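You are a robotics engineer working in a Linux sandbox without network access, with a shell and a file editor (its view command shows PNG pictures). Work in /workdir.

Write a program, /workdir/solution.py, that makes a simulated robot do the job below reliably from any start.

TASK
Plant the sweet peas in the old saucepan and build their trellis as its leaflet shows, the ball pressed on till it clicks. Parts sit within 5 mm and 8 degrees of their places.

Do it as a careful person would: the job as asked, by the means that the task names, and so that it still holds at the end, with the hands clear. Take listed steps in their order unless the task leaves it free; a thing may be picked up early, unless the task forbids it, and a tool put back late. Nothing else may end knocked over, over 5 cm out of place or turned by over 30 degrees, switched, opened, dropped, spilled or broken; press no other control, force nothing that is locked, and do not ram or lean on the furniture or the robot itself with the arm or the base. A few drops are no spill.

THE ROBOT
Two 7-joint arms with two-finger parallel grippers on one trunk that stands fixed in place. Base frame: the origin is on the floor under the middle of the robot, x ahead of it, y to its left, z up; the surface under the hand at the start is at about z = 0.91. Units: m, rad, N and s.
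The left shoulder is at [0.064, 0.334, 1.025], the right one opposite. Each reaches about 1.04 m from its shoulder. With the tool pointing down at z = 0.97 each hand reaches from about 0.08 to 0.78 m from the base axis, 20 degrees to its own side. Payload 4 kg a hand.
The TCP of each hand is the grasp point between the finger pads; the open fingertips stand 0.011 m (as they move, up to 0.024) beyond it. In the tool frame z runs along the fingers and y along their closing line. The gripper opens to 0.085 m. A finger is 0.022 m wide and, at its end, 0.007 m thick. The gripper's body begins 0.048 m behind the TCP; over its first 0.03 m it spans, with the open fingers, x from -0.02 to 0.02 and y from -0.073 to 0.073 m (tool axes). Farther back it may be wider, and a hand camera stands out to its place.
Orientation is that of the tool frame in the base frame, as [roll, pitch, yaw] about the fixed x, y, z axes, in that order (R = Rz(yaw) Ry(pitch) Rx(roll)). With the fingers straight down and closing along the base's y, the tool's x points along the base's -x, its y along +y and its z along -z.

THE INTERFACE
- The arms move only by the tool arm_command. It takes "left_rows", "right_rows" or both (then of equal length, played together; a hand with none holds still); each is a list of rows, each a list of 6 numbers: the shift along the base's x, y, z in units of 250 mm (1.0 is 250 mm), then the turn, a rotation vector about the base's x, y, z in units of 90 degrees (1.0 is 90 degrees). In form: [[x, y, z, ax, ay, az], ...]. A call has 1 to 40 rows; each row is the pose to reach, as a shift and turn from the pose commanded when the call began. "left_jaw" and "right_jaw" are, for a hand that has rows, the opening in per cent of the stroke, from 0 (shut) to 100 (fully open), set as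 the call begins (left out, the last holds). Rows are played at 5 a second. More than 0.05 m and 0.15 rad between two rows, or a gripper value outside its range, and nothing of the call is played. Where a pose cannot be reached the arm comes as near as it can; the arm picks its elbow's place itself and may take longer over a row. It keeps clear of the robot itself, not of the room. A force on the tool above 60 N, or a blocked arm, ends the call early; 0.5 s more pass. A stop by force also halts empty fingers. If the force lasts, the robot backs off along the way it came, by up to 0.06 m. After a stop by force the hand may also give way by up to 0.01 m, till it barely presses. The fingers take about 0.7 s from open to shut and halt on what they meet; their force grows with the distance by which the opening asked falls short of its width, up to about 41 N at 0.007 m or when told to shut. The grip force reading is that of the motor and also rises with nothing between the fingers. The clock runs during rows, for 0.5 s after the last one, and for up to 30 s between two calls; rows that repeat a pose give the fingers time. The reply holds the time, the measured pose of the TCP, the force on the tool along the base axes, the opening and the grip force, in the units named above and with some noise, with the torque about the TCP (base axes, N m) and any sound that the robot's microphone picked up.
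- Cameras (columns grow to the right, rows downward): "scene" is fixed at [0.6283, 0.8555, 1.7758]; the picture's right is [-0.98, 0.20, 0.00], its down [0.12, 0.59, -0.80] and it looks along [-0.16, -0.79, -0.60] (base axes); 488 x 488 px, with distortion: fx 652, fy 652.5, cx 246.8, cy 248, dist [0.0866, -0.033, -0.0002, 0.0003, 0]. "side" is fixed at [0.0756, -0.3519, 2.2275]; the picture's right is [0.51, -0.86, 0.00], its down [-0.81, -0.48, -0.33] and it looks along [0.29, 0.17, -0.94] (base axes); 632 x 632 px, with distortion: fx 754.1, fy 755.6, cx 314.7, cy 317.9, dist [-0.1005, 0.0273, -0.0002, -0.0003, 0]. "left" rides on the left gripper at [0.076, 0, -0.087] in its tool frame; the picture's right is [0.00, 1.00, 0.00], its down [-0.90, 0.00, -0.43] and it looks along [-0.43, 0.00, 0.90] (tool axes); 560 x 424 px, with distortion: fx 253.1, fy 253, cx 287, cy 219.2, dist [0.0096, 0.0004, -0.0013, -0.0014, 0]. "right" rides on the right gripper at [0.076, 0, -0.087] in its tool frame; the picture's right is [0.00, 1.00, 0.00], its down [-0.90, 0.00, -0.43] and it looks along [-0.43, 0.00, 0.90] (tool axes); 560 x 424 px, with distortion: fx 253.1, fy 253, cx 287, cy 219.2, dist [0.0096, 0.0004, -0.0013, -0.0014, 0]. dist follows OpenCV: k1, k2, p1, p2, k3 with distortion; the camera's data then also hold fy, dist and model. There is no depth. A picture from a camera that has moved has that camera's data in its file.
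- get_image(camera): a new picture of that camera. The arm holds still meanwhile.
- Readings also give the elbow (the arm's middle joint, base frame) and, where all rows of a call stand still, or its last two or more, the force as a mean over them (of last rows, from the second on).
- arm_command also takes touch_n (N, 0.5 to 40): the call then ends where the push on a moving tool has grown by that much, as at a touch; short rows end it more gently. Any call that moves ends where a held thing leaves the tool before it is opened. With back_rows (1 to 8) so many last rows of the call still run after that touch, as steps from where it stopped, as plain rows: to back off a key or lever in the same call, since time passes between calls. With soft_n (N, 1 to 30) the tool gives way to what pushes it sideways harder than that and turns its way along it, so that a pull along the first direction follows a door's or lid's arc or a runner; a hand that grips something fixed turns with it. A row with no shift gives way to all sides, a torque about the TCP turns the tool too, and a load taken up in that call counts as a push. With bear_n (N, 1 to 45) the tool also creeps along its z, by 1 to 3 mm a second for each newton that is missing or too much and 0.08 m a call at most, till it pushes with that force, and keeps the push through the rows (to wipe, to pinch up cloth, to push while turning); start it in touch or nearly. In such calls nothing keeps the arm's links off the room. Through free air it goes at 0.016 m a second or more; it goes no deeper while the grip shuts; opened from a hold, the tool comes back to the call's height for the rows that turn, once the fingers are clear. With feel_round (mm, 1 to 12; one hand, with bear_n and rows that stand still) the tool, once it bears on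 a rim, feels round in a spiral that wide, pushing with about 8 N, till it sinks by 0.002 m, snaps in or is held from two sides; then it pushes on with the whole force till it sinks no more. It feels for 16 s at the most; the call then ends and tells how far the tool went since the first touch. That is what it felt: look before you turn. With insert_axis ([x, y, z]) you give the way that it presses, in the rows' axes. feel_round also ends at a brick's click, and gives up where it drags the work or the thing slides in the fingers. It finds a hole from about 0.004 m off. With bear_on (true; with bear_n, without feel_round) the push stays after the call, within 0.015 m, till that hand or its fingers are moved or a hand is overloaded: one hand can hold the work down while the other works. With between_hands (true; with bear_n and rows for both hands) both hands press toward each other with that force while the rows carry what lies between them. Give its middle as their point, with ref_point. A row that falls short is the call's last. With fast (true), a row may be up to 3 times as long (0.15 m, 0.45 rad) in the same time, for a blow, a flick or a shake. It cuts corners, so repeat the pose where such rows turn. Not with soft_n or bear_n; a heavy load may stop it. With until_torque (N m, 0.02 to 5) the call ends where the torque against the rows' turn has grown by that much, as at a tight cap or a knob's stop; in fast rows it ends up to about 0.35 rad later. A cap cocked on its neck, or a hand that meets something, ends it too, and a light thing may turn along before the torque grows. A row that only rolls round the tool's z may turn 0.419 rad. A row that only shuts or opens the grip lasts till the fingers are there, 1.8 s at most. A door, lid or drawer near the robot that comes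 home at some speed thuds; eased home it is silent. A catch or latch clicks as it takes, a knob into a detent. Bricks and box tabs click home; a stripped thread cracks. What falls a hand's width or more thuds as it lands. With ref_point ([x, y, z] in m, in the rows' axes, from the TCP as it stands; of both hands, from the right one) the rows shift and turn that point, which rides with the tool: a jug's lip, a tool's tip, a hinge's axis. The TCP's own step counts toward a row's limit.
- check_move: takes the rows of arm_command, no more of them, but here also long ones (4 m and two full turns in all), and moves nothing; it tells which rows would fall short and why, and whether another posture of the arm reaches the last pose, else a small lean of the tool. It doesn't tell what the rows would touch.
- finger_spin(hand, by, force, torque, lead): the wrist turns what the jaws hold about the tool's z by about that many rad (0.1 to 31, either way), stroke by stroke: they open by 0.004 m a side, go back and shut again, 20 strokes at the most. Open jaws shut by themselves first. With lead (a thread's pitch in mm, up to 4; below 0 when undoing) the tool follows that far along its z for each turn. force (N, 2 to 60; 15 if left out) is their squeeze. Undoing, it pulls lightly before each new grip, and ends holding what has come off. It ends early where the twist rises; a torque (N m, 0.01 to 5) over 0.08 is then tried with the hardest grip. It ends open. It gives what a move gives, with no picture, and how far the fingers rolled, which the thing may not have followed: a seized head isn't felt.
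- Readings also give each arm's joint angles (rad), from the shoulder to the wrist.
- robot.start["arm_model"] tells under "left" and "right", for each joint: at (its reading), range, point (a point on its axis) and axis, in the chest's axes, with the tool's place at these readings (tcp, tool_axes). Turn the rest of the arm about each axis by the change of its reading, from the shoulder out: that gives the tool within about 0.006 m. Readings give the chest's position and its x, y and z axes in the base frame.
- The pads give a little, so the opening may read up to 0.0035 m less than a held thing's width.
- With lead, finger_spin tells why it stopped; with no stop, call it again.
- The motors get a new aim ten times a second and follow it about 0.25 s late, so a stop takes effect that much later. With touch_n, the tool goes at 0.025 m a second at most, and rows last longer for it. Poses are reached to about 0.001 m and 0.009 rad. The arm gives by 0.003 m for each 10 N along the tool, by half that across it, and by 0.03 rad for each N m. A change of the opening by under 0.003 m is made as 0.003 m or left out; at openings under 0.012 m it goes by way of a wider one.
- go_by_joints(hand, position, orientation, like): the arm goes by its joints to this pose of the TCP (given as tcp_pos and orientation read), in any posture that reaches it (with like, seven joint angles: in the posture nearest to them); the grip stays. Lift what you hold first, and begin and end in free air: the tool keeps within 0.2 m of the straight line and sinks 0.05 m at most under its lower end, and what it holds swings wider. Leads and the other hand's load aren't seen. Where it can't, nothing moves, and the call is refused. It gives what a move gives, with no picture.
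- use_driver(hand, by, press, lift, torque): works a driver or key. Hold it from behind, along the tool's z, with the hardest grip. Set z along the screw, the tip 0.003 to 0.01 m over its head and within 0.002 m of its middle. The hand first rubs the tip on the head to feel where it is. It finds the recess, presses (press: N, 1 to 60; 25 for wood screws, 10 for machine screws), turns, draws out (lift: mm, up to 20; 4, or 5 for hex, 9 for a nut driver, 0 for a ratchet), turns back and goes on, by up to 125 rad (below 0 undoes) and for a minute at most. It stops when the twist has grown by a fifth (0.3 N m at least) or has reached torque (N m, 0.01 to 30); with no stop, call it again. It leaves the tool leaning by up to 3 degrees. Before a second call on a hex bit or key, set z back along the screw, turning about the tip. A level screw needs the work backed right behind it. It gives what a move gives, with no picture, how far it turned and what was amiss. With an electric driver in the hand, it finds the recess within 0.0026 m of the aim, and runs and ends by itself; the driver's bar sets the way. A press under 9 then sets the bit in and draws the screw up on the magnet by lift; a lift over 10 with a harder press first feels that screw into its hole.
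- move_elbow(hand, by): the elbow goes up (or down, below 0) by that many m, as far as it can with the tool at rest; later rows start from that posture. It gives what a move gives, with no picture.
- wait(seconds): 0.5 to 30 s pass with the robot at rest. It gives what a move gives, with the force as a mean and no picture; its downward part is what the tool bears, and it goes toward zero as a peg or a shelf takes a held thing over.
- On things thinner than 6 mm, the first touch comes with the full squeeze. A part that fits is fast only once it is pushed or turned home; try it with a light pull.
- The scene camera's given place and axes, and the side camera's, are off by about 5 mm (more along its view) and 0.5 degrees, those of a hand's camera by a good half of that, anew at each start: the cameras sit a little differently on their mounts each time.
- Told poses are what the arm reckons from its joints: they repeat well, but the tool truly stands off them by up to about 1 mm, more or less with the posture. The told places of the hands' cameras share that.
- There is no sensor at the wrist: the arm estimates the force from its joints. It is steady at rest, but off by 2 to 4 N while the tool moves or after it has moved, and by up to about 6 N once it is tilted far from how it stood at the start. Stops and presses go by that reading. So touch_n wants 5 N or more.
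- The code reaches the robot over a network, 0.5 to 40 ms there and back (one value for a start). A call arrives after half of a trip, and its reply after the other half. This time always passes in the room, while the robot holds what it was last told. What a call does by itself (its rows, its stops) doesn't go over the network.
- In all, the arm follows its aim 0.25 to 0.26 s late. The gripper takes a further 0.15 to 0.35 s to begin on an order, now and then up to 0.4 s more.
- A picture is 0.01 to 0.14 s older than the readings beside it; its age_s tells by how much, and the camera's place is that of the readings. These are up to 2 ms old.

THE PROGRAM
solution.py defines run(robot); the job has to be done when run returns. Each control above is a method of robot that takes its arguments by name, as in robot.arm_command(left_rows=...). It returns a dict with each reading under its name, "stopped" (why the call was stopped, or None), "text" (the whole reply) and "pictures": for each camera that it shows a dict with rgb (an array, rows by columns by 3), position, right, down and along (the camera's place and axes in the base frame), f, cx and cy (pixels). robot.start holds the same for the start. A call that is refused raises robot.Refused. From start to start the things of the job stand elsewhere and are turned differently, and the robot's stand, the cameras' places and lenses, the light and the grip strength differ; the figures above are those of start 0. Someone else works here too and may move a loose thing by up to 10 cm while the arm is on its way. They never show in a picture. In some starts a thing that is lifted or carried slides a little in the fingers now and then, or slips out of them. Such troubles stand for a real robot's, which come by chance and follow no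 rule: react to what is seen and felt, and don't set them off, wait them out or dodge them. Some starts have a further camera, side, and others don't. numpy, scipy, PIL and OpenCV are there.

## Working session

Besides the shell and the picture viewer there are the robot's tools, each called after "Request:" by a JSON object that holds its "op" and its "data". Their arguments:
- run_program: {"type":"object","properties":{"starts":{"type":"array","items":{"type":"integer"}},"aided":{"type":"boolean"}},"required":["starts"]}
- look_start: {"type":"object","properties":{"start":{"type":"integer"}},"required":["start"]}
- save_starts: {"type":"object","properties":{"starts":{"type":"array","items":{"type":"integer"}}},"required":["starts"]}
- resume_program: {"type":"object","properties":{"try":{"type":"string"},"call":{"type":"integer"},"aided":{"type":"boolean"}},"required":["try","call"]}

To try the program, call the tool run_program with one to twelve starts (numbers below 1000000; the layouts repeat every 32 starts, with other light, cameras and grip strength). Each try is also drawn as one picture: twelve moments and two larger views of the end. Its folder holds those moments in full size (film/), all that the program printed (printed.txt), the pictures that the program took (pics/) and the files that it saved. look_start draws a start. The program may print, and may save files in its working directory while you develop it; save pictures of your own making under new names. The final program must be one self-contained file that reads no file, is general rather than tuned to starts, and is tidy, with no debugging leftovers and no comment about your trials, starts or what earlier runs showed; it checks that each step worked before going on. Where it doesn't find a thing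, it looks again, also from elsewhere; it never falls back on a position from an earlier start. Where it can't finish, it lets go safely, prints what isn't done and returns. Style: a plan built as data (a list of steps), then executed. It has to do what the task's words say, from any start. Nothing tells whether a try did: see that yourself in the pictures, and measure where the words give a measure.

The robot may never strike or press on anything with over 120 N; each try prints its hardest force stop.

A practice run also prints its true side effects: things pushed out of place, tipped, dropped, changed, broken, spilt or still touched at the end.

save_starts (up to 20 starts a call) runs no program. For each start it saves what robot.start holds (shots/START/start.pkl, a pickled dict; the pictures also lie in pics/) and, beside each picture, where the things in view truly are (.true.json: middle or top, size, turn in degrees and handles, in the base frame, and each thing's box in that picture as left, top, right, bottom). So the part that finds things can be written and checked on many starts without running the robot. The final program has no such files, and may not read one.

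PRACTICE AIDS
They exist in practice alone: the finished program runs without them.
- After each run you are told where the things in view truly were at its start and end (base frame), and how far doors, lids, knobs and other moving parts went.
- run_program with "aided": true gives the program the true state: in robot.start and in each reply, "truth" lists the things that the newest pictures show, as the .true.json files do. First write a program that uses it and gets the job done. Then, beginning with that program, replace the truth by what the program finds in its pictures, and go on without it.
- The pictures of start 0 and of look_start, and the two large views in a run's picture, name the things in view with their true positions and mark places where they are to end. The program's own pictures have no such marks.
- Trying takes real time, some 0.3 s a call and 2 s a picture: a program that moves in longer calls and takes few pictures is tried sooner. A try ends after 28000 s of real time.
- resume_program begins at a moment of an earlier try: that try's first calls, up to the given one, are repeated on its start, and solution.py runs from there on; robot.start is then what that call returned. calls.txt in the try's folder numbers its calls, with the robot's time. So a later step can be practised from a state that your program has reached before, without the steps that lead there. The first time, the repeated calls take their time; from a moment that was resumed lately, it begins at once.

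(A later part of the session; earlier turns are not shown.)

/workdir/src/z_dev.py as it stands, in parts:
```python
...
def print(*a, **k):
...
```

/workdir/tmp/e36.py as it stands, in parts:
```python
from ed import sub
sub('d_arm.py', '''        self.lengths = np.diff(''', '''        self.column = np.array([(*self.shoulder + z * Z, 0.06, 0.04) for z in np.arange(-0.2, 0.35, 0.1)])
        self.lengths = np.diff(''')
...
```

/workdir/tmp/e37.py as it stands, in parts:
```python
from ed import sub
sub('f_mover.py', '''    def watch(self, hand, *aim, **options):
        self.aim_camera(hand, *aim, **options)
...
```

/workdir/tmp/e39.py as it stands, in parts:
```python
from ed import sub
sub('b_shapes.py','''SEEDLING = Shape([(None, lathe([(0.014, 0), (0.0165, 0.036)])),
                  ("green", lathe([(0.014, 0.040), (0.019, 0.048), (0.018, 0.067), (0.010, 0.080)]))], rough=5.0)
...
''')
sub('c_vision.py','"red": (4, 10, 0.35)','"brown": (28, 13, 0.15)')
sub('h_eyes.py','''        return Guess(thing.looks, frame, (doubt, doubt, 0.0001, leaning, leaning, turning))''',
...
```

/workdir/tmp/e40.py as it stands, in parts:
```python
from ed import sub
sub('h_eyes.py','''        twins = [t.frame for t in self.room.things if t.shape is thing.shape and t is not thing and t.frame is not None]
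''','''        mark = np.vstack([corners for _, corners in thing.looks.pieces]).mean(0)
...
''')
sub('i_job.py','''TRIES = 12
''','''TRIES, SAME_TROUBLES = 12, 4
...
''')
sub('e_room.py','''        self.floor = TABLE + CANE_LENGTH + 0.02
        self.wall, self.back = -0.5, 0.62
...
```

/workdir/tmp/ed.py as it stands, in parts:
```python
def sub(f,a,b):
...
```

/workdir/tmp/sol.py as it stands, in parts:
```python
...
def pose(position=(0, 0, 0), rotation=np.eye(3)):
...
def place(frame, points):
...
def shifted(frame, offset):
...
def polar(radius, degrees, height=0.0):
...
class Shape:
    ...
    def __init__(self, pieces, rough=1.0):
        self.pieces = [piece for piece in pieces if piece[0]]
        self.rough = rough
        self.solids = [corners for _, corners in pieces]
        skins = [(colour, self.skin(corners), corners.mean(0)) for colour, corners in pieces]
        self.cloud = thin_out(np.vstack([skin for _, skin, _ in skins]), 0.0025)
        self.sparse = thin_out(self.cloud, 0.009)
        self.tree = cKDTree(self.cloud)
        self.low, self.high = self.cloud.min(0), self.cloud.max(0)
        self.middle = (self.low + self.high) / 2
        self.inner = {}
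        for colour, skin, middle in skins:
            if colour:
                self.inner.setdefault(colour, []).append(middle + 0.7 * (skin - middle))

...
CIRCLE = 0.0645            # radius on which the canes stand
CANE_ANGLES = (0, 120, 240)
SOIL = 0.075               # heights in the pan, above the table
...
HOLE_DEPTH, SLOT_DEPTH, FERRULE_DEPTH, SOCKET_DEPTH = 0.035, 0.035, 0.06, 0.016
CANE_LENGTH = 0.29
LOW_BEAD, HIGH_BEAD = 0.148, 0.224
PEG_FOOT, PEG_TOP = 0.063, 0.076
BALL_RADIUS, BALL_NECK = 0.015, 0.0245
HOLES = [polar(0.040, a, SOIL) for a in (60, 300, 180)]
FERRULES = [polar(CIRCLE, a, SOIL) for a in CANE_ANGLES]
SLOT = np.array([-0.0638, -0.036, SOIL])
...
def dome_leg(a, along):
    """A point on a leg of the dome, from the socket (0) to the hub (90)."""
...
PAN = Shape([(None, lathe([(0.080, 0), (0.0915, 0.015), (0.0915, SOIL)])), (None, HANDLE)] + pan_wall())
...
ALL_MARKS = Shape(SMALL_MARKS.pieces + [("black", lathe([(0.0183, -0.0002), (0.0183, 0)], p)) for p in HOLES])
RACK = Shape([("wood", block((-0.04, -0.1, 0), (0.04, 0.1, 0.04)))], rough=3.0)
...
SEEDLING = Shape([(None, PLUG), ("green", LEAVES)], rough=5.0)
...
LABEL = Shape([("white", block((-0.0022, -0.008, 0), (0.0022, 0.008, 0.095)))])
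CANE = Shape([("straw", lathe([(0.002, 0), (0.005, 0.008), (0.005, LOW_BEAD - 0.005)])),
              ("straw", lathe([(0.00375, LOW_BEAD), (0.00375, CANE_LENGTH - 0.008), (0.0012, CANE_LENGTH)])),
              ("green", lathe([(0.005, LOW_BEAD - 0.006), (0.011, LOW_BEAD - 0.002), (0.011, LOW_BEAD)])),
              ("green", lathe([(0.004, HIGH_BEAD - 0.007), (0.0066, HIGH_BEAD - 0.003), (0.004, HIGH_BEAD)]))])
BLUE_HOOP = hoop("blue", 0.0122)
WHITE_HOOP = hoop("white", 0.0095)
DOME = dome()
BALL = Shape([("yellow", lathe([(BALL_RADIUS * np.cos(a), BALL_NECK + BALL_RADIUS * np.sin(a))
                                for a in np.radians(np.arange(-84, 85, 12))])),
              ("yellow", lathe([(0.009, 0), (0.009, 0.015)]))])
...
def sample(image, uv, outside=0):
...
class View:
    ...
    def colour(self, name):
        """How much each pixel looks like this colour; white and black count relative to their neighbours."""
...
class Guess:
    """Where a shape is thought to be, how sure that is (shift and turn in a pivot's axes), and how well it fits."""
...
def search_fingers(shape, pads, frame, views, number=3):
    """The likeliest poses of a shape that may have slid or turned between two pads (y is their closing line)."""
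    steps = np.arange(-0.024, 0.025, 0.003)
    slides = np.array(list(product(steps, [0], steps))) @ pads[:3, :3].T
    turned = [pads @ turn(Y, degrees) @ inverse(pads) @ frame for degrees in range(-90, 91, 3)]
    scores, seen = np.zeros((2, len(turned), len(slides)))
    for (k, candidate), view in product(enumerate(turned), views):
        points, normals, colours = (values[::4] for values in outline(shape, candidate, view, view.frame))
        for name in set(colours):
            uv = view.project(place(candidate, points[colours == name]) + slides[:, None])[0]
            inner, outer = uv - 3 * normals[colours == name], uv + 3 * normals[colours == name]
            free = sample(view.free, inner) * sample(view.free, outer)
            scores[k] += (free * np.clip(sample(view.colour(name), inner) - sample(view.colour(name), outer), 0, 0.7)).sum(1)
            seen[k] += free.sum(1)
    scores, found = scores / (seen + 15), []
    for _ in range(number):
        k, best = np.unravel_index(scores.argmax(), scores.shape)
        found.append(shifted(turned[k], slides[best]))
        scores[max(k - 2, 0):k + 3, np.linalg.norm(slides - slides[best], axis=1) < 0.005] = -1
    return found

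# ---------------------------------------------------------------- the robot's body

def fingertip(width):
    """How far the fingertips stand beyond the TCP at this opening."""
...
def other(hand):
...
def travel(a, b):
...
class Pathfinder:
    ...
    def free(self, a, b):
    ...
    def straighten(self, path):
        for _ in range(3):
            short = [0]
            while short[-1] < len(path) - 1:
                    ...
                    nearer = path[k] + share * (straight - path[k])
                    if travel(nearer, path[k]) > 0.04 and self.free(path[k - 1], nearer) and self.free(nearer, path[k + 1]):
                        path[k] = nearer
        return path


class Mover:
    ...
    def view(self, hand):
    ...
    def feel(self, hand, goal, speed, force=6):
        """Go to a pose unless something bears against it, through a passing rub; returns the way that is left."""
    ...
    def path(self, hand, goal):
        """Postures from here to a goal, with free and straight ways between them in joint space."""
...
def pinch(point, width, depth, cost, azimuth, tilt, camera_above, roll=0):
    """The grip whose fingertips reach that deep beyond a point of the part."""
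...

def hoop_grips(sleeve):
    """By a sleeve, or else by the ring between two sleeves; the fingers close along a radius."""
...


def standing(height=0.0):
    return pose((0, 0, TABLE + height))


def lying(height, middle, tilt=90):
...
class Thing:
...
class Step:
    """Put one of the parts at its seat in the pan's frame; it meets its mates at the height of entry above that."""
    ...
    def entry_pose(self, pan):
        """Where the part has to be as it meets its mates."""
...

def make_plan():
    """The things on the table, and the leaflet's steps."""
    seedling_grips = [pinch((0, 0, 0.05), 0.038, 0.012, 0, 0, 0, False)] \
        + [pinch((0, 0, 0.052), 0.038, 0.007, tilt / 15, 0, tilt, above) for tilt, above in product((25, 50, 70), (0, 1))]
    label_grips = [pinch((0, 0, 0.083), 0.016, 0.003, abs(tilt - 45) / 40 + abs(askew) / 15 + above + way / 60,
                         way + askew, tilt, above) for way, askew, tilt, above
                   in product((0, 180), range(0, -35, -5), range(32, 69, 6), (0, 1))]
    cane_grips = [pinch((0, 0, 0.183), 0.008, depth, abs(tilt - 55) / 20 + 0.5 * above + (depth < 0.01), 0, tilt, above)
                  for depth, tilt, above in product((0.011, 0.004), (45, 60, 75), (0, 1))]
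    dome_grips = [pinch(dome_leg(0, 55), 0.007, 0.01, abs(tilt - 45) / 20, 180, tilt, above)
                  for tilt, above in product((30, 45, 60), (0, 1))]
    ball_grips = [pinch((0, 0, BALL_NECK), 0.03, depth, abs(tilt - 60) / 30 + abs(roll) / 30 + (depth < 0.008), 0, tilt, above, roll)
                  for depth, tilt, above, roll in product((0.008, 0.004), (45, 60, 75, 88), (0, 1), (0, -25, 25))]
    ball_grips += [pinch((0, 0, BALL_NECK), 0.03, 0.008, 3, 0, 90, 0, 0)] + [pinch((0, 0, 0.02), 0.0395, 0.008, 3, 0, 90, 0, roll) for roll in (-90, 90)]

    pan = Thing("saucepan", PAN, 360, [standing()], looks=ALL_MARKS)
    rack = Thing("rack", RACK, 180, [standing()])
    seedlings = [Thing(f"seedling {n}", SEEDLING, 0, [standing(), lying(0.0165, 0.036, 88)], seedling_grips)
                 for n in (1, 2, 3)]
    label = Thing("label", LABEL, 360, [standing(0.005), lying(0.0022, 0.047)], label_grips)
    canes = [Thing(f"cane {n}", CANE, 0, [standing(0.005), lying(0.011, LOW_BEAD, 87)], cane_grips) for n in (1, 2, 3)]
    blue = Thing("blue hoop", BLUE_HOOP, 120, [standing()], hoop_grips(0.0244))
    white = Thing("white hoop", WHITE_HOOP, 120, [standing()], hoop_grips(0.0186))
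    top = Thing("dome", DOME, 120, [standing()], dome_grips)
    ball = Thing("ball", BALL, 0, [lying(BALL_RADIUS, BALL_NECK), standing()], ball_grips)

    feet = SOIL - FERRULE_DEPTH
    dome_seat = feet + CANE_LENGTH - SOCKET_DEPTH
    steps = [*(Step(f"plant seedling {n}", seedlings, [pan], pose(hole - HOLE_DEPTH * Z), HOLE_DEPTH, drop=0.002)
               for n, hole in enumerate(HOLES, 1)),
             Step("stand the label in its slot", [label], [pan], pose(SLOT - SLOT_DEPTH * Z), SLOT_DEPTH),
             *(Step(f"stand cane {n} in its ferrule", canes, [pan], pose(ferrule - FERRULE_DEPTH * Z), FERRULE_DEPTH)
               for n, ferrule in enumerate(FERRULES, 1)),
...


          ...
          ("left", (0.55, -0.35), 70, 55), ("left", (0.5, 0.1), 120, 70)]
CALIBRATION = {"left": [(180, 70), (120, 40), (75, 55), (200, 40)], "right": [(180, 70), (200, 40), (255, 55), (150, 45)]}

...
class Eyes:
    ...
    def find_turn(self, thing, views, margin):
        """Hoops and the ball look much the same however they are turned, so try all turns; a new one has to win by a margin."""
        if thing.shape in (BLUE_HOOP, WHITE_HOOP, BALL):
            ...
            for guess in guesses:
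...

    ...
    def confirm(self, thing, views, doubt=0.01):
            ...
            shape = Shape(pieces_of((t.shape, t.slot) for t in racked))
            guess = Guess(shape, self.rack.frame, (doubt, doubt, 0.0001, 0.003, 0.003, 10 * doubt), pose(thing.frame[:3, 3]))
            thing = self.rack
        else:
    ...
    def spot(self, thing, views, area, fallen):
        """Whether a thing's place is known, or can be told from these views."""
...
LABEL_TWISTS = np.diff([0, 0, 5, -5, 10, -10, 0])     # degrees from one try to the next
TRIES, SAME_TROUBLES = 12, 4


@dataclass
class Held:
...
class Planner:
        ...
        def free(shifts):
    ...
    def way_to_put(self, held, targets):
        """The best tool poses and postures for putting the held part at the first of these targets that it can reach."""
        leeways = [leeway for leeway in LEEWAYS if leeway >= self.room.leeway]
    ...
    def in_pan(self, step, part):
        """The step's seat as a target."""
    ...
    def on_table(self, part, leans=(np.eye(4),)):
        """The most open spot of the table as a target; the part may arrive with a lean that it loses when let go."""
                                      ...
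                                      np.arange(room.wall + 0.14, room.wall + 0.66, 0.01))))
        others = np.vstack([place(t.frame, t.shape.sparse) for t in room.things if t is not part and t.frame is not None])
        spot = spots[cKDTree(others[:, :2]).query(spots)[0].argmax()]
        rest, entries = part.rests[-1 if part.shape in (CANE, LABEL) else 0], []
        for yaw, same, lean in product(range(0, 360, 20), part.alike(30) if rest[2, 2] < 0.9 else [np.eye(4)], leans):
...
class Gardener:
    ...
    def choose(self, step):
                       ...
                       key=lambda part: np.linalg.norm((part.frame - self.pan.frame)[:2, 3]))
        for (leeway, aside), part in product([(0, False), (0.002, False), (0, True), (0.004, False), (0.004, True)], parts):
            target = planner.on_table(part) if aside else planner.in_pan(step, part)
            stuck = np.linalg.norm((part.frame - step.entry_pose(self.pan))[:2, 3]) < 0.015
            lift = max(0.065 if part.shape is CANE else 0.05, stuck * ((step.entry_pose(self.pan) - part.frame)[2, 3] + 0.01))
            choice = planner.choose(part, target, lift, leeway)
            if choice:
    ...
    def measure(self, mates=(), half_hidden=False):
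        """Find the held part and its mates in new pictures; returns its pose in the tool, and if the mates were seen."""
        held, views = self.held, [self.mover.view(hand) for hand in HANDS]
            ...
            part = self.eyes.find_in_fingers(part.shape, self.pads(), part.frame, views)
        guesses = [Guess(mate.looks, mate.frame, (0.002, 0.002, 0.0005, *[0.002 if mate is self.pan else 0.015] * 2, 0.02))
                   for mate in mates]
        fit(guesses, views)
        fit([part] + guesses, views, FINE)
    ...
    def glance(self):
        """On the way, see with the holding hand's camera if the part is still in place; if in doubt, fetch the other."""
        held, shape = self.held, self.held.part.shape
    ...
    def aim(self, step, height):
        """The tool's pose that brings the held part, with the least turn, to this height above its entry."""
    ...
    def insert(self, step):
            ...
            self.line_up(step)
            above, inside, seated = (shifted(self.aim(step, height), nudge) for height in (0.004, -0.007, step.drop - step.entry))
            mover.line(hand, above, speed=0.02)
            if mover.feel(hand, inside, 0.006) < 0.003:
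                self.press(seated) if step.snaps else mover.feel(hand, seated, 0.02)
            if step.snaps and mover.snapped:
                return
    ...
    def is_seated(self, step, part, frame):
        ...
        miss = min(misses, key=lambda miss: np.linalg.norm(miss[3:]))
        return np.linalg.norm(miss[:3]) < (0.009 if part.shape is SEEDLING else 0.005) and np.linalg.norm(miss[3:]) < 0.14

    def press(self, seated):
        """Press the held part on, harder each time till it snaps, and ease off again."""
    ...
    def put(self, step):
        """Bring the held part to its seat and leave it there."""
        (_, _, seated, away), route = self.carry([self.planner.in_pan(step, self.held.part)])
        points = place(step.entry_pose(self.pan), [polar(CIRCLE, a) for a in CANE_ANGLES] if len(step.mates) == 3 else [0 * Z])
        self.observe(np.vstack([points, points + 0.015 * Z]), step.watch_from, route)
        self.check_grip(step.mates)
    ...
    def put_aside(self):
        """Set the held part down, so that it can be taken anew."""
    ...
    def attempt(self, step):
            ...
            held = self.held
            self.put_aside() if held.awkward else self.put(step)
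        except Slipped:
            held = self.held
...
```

```bash
cd /workdir/tmp; cat > e41.py <<'E'
from ed import sub
sub('c_vision.py','''            scores[k] += (free * np.clip(sample(view.colour(name), inner) - sample(view.colour(name), outer), 0, 0.7)).sum(1)
''','''            step = sample(view.colour(name), inner) - sample(view.colour(name), outer)
            scores[k] += (free * np.clip(step, 0, 0.7)).sum(1)
''')
sub('f_mover.py','''                    if travel(nearer, path[k]) > 0.04 and self.free(path[k - 1], nearer) and self.free(nearer, path[k + 1]):
''','''                    worthwhile = travel(nearer, path[k]) > 0.04
                    if worthwhile and self.free(path[k - 1], nearer) and self.free(nearer, path[k + 1]):
''')
s=open('/workdir/src/g_plan.py').read()
a=s.index('def hoop_grips'); b=s.index('def standing')
s=s[:a]+'''def seedling_grips():
    """By the leaves, best from straight above."""
    return [pinch((0, 0, 0.05), 0.038, 0.012, 0, 0, 0, False)] \\
        + [pinch((0, 0, 0.052), 0.038, 0.007, tilt / 15, 0, tilt, above)
           for tilt, above in product((25, 50, 70), (0, 1))]


def label_grips():
    """By its edges, near the top."""
    return [pinch((0, 0, 0.083), 0.016, 0.003, abs(tilt - 45) / 40 + abs(askew) / 15 + above + way / 60,
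                  way + askew, tilt, above)
            for way, askew, tilt, above in product((0, 180), range(0, -35, -5), range(32, 69, 6), (0, 1))]


def cane_grips():
    """From a side, between the beads."""
    return [pinch((0, 0, 0.183), 0.008, depth, abs(tilt - 55) / 20 + 0.5 * above + (depth < 0.01), 0, tilt, above)
            for depth, tilt, above in product((0.011, 0.004), (45, 60, 75), (0, 1))]


def hoop_grips(sleeve):
    """By a sleeve, or else by the ring between two sleeves; the fingers close along a radius."""
    grips = [pinch(polar(CIRCLE, 0, 0.0125), sleeve, 0.003, abs(tilt - 50) / 20 + 0.3 * (not above), way, tilt, above)
             for way, tilt, above in product((90, -90), (30, 40, 50, 60, 68), (0, 1))]
    for a, way, tilt, above in product((30, 60, 90), (90, -90), (0, 20, 40), (0, 1)):
        point = polar(CIRCLE, a, 0.004 + 0.009 * np.sin(np.radians(tilt)))
        grips.append(pinch(point, 0.007, 0, 1.0, a + way, tilt, above))
    return grips


def dome_grips():
    """By a leg, from outside."""
    return [pinch(dome_leg(0, 55), 0.007, 0.01, abs(tilt - 45) / 20, 180, tilt, above)
            for tilt, above in product((30, 45, 60), (0, 1))]


def ball_grips():
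    """Across its neck's line; the last ones serve to move it out of a tight spot."""
    grips = [pinch((0, 0, BALL_NECK), 0.03, depth, abs(tilt - 60) / 30 + abs(roll) / 30 + (depth < 0.008),
                   0, tilt, above, roll)
             for depth, tilt, above, roll in product((0.008, 0.004), (45, 60, 75, 88), (0, 1), (0, -25, 25))]
    return grips + [pinch((0, 0, BALL_NECK), 0.03, 0.008, 3, 0, 90, 0)] \\
        + [pinch((0, 0, 0.02), 0.0395, 0.008, 3, 0, 90, 0, roll) for roll in (-90, 90)]


'''+s[b:]
a=s.index('def make_plan')
s=s[:a]+'''def make_plan():
    """The things on the table, and the leaflet's steps."""
    pan = Thing("saucepan", PAN, 360, [standing()], looks=ALL_MARKS)
    rack = Thing("rack", RACK, 180, [standing()])
    seedlings = [Thing(f"seedling {n}", SEEDLING, 0, [standing(), lying(0.0165, 0.036, 88)], seedling_grips())
                 for n in (1, 2, 3)]
    label = Thing("label", LABEL, 360, [standing(0.005), lying(0.0022, 0.047)], label_grips())
    canes = [Thing(f"cane {n}", CANE, 0, [standing(0.005), lying(0.011, LOW_BEAD, 87)], cane_grips())
             for n in (1, 2, 3)]
    blue = Thing("blue hoop", BLUE_HOOP, 120, [standing()], hoop_grips(0.0244))
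    white = Thing("white hoop", WHITE_HOOP, 120, [standing()], hoop_grips(0.0186))
    top = Thing("dome", DOME, 120, [standing()], dome_grips())
    ball = Thing("ball", BALL, 0, [lying(BALL_RADIUS, BALL_NECK), standing()], ball_grips())

    feet = SOIL - FERRULE_DEPTH
    dome_seat = feet + CANE_LENGTH - SOCKET_DEPTH
    steps = [
        *(Step(f"plant seedling {n}", seedlings, [pan], pose(hole - HOLE_DEPTH * Z), HOLE_DEPTH, drop=0.002)
          for n, hole in enumerate(HOLES, 1)),
        Step("stand the label in its slot", [label], [pan], pose(SLOT - SLOT_DEPTH * Z), SLOT_DEPTH),
        *(Step(f"stand cane {n} in its ferrule", canes, [pan], pose(ferrule - FERRULE_DEPTH * Z), FERRULE_DEPTH)
          for n, ferrule in enumerate(FERRULES, 1)),
        Step("slide on the blue hoop", [blue], canes, pose((feet + LOW_BEAD) * Z), CANE_LENGTH - LOW_BEAD,
             watch_from=20),
        Step("slide on the white hoop", [white], canes, pose((feet + HIGH_BEAD) * Z), CANE_LENGTH - HIGH_BEAD,
             watch_from=50),
        Step("set the dome on the canes", [top], canes, pose(dome_seat * Z), SOCKET_DEPTH, watch_from=20),
        Step("press on the ball", [ball], [top], pose((dome_seat + PEG_FOOT) * Z), PEG_TOP - PEG_FOOT,
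             snaps=True, watch_from=20),
    ]
    return [pan, rack, *canes, label, blue, white, top, ball, *seedlings], steps
'''
open('/workdir/src/g_plan.py','w').write(s)
sub('h_eyes.py','''CALIBRATION = {"left": [(180, 70), (120, 40), (75, 55), (200, 40)], "right": [(180, 70), (200, 40), (255, 55), (150, 45)]}''',
'''# the directions from which each camera looks at the pan to learn how it sits
CALIBRATION = {"left": [(180, 70), (120, 40), (75, 55), (200, 40)],
               "right": [(180, 70), (200, 40), (255, 55), (150, 45)]}''')
sub('h_eyes.py','''"""Hoops and the ball look much the same however they are turned, so try all turns; a new one has to win by a margin."""''',
'''"""Hoops and the ball look much alike in any turn, so try them all; a new one has to win by a margin."""''')
sub('h_eyes.py','''            guess = Guess(shape, self.rack.frame, (doubt, doubt, 0.0001, 0.003, 0.003, 10 * doubt), pose(thing.frame[:3, 3]))
''','''            doubts = (doubt, doubt, 0.0001, 0.003, 0.003, 10 * doubt)
            guess = Guess(shape, self.rack.frame, doubts, pose(thing.frame[:3, 3]))
''')
sub('i_job.py','''        """The best tool poses and postures for putting the held part at the first of these targets that it can reach."""''',
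'''        """The best tool poses and postures for putting the held part at the first target that it can reach."""''')
sub('i_job.py','''        others = np.vstack([place(t.frame, t.shape.sparse) for t in room.things if t is not part and t.frame is not None])
''','''        others = np.vstack([place(t.frame, t.shape.sparse) for t in room.things
                            if t is not part and t.frame is not None])
''')
sub('i_job.py','''        for (leeway, aside), part in product([(0, False), (0.002, False), (0, True), (0.004, False), (0.004, True)], parts):
            target = planner.on_table(part) if aside else planner.in_pan(step, part)
            stuck = np.linalg.norm((part.frame - step.entry_pose(self.pan))[:2, 3]) < 0.015
            lift = max(0.065 if part.shape is CANE else 0.05, stuck * ((step.entry_pose(self.pan) - part.frame)[2, 3] + 0.01))
''','''        for (leeway, aside), part in product(RESORTS, parts):
            target = planner.on_table(part) if aside else planner.in_pan(step, part)
            to_entry = (step.entry_pose(self.pan) - part.frame)[:3, 3]
            stuck = np.linalg.norm(to_entry[:2]) < 0.015
            lift = max(0.065 if part.shape is CANE else 0.05, stuck * (to_entry[2] + 0.01))
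''')
sub('i_job.py','''TRIES, SAME_TROUBLES = 12, 4
''','''TRIES, SAME_TROUBLES = 12, 4
# in the order in which they are tried: the leeway, and whether the part is put aside and taken anew
RESORTS = [(0, False), (0.002, False), (0, True), (0.004, False), (0.004, True)]
''')
sub('i_job.py','''"""Find the held part and its mates in new pictures; returns its pose in the tool, and if the mates were seen."""''',
'''"""Find the held part and its mates in new pictures; returns its pose in the tool and if they were seen."""''')
sub('i_job.py','''        guesses = [Guess(mate.looks, mate.frame, (0.002, 0.002, 0.0005, *[0.002 if mate is self.pan else 0.015] * 2, 0.02))
                   for mate in mates]
''','''        leaning = 0.002 if self.pan in mates else 0.015
        guesses = [Guess(mate.looks, mate.frame, (0.002, 0.002, 0.0005, leaning, leaning, 0.02)) for mate in mates]
''')
sub('i_job.py','''"""On the way, see with the holding hand's camera if the part is still in place; if in doubt, fetch the other."""''',
'''"""On the way, see with the holding hand's camera if the part is in place; if in doubt, fetch the other."""''')
sub('i_job.py','''            above, inside, seated = (shifted(self.aim(step, height), nudge) for height in (0.004, -0.007, step.drop - step.entry))
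''','''            above, inside, seated = (shifted(self.aim(step, height), nudge)
                                     for height in (0.004, -0.007, step.drop - step.entry))
''')
sub('i_job.py','''        return np.linalg.norm(miss[:3]) < (0.009 if part.shape is SEEDLING else 0.005) and np.linalg.norm(miss[3:]) < 0.14
''','''        blur = 0.004 * (part.shape is SEEDLING)       # leaves tell a place only roughly
        return np.linalg.norm(miss[:3]) < 0.005 + blur and np.linalg.norm(miss[3:]) < np.radians(8)
''')
sub('i_job.py','''        points = place(step.entry_pose(self.pan), [polar(CIRCLE, a) for a in CANE_ANGLES] if len(step.mates) == 3 else [0 * Z])
''','''        meetings = [polar(CIRCLE, a) for a in CANE_ANGLES] if len(step.mates) == 3 else [0 * Z]
        points = place(step.entry_pose(self.pan), meetings)
''')
sub('i_job.py','''                self.press(seated) if step.snaps else mover.feel(hand, seated, 0.02)
''','''                if step.snaps:
                    self.press(seated)
                else:
                    mover.feel(hand, seated, 0.02)
''')
sub('i_job.py','''            self.put_aside() if held.awkward else self.put(step)
''','''            if held.awkward:
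                self.put_aside()
            else:
                self.put(step)
''')
sub('d_arm.py','''
# ---------------------------------------------------------------- the robot's body''','''

# ---------------------------------------------------------------- the robot's body''')
E
python e41.py; bash build.sh; awk 'length>120{print FILENAME": "FNR": "length}' sol.py; grep -n -B3 "^# -----" sol.py | grep -v "^--" | awk -F'[-:]' '{printf "%s|", (length($0)>6? "X":"_")} NR%4==0{print ""}'; python - <<'E'
import ast,re
s=open('/workdir/tmp/sol.py').read(); t=ast.parse(s)
names=set()
for n in ast.walk(t):
    if isinstance(n,(ast.FunctionDef,ast.ClassDef)): names.add(n.name)
    if isinstance(n,ast.Name) and isinstance(n.ctx,ast.Store): names.add(n.id)
    if isinstance(n,ast.Attribute) and isinstance(n.ctx,ast.Store): names.add(n.attr)
    if isinstance(n,ast.alias): names.add(n.asname or n.name)
    if isinstance(n,ast.arg): names.add(n.arg)
print([x for x in names if len(re.findall(r'\b'+x+r'\b',s))<2])
# unused locals/args per function
for f in ast.walk(t):
    if isinstance(f,ast.FunctionDef):
        st={n.id for n in ast.walk(f) if isinstance(n,ast.Name) and isinstance(n.ctx,ast.Store)}|{a.arg for a in f.args.args}
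        ld={n.id for n in ast.walk(f) if isinstance(n,ast.Name) and isinstance(n.ctx,ast.Load)}
        u=st-ld-{'_','self'}
        if u: print(f.name,u)
E
```

```text
X|_|_|X|
X|_|_|X|
X|_|_|X|
X|_|_|X|
_|_|_|X|
X|_|_|X|
X|_|_|X|
X|_|_|X|
X|_|_|X|
['solids', 'run', '__post_init__']
```

```bash
cd /workdir/tmp; python - <<'E'
from ed import sub
sub('b_shapes.py','''        self.solids = [corners for _, corners in pieces]
''','')
for f in ('d_arm.py','e_room.py'):
    p='/workdir/src/'+f; s=open(p).read().rstrip('\n')+'\n'
    if f=='e_room.py': s='\n\n'+s.lstrip('\n')
    open(p,'w').write(s)
E
grep -n "solids" *.py ../src/*.py | cut -c1-80 | head; bash build.sh dev; python - <<'E'
import re
s=open('/workdir/tmp/sol.py').read(); print(len(re.findall('\n\n\n\n',s)), len(s.splitlines()), re.findall(r'[^\n]\n\n(?:def|class|# ---)',s))
E
cat dry.sh; timeout 200 python fake.py 3 2>&1 | tail -3
```

```text
dev_backup.py:141:        self.solids = [corners for _, corners in pieces]
sol.py:142:        self.solids = [corners for _, corners in pieces]
0 1985 ['y\n\ndef', 's\n\ndef', 'y\n\ndef']
#!/bin/bash
cd /workdir/tmp; export OMP_NUM_THREADS=1 OPENBLAS_NUM_THREADS=1
python -u fake.py 0 1 2 3 4 5 6 7 > f1.txt 2>&1 &
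python -u fake.py 8 9 10 11 12 13 14 15 > f2.txt 2>&1 &
wait
slide on the white hoop        [right aside 0 lee 0 w 0.0186 tilt 40 cost 0.5] cpu 3.4 sim 53 calls 30
set the dome on the canes      [right aside 0 lee 0 w 0.007 tilt 45 cost 0.0] cpu 2.0 sim 37 calls 25
press on the ball              [right aside 0 lee 0 w 0.03 tilt 60 cost 0.8] cpu 4.8 sim 37 calls 24
```

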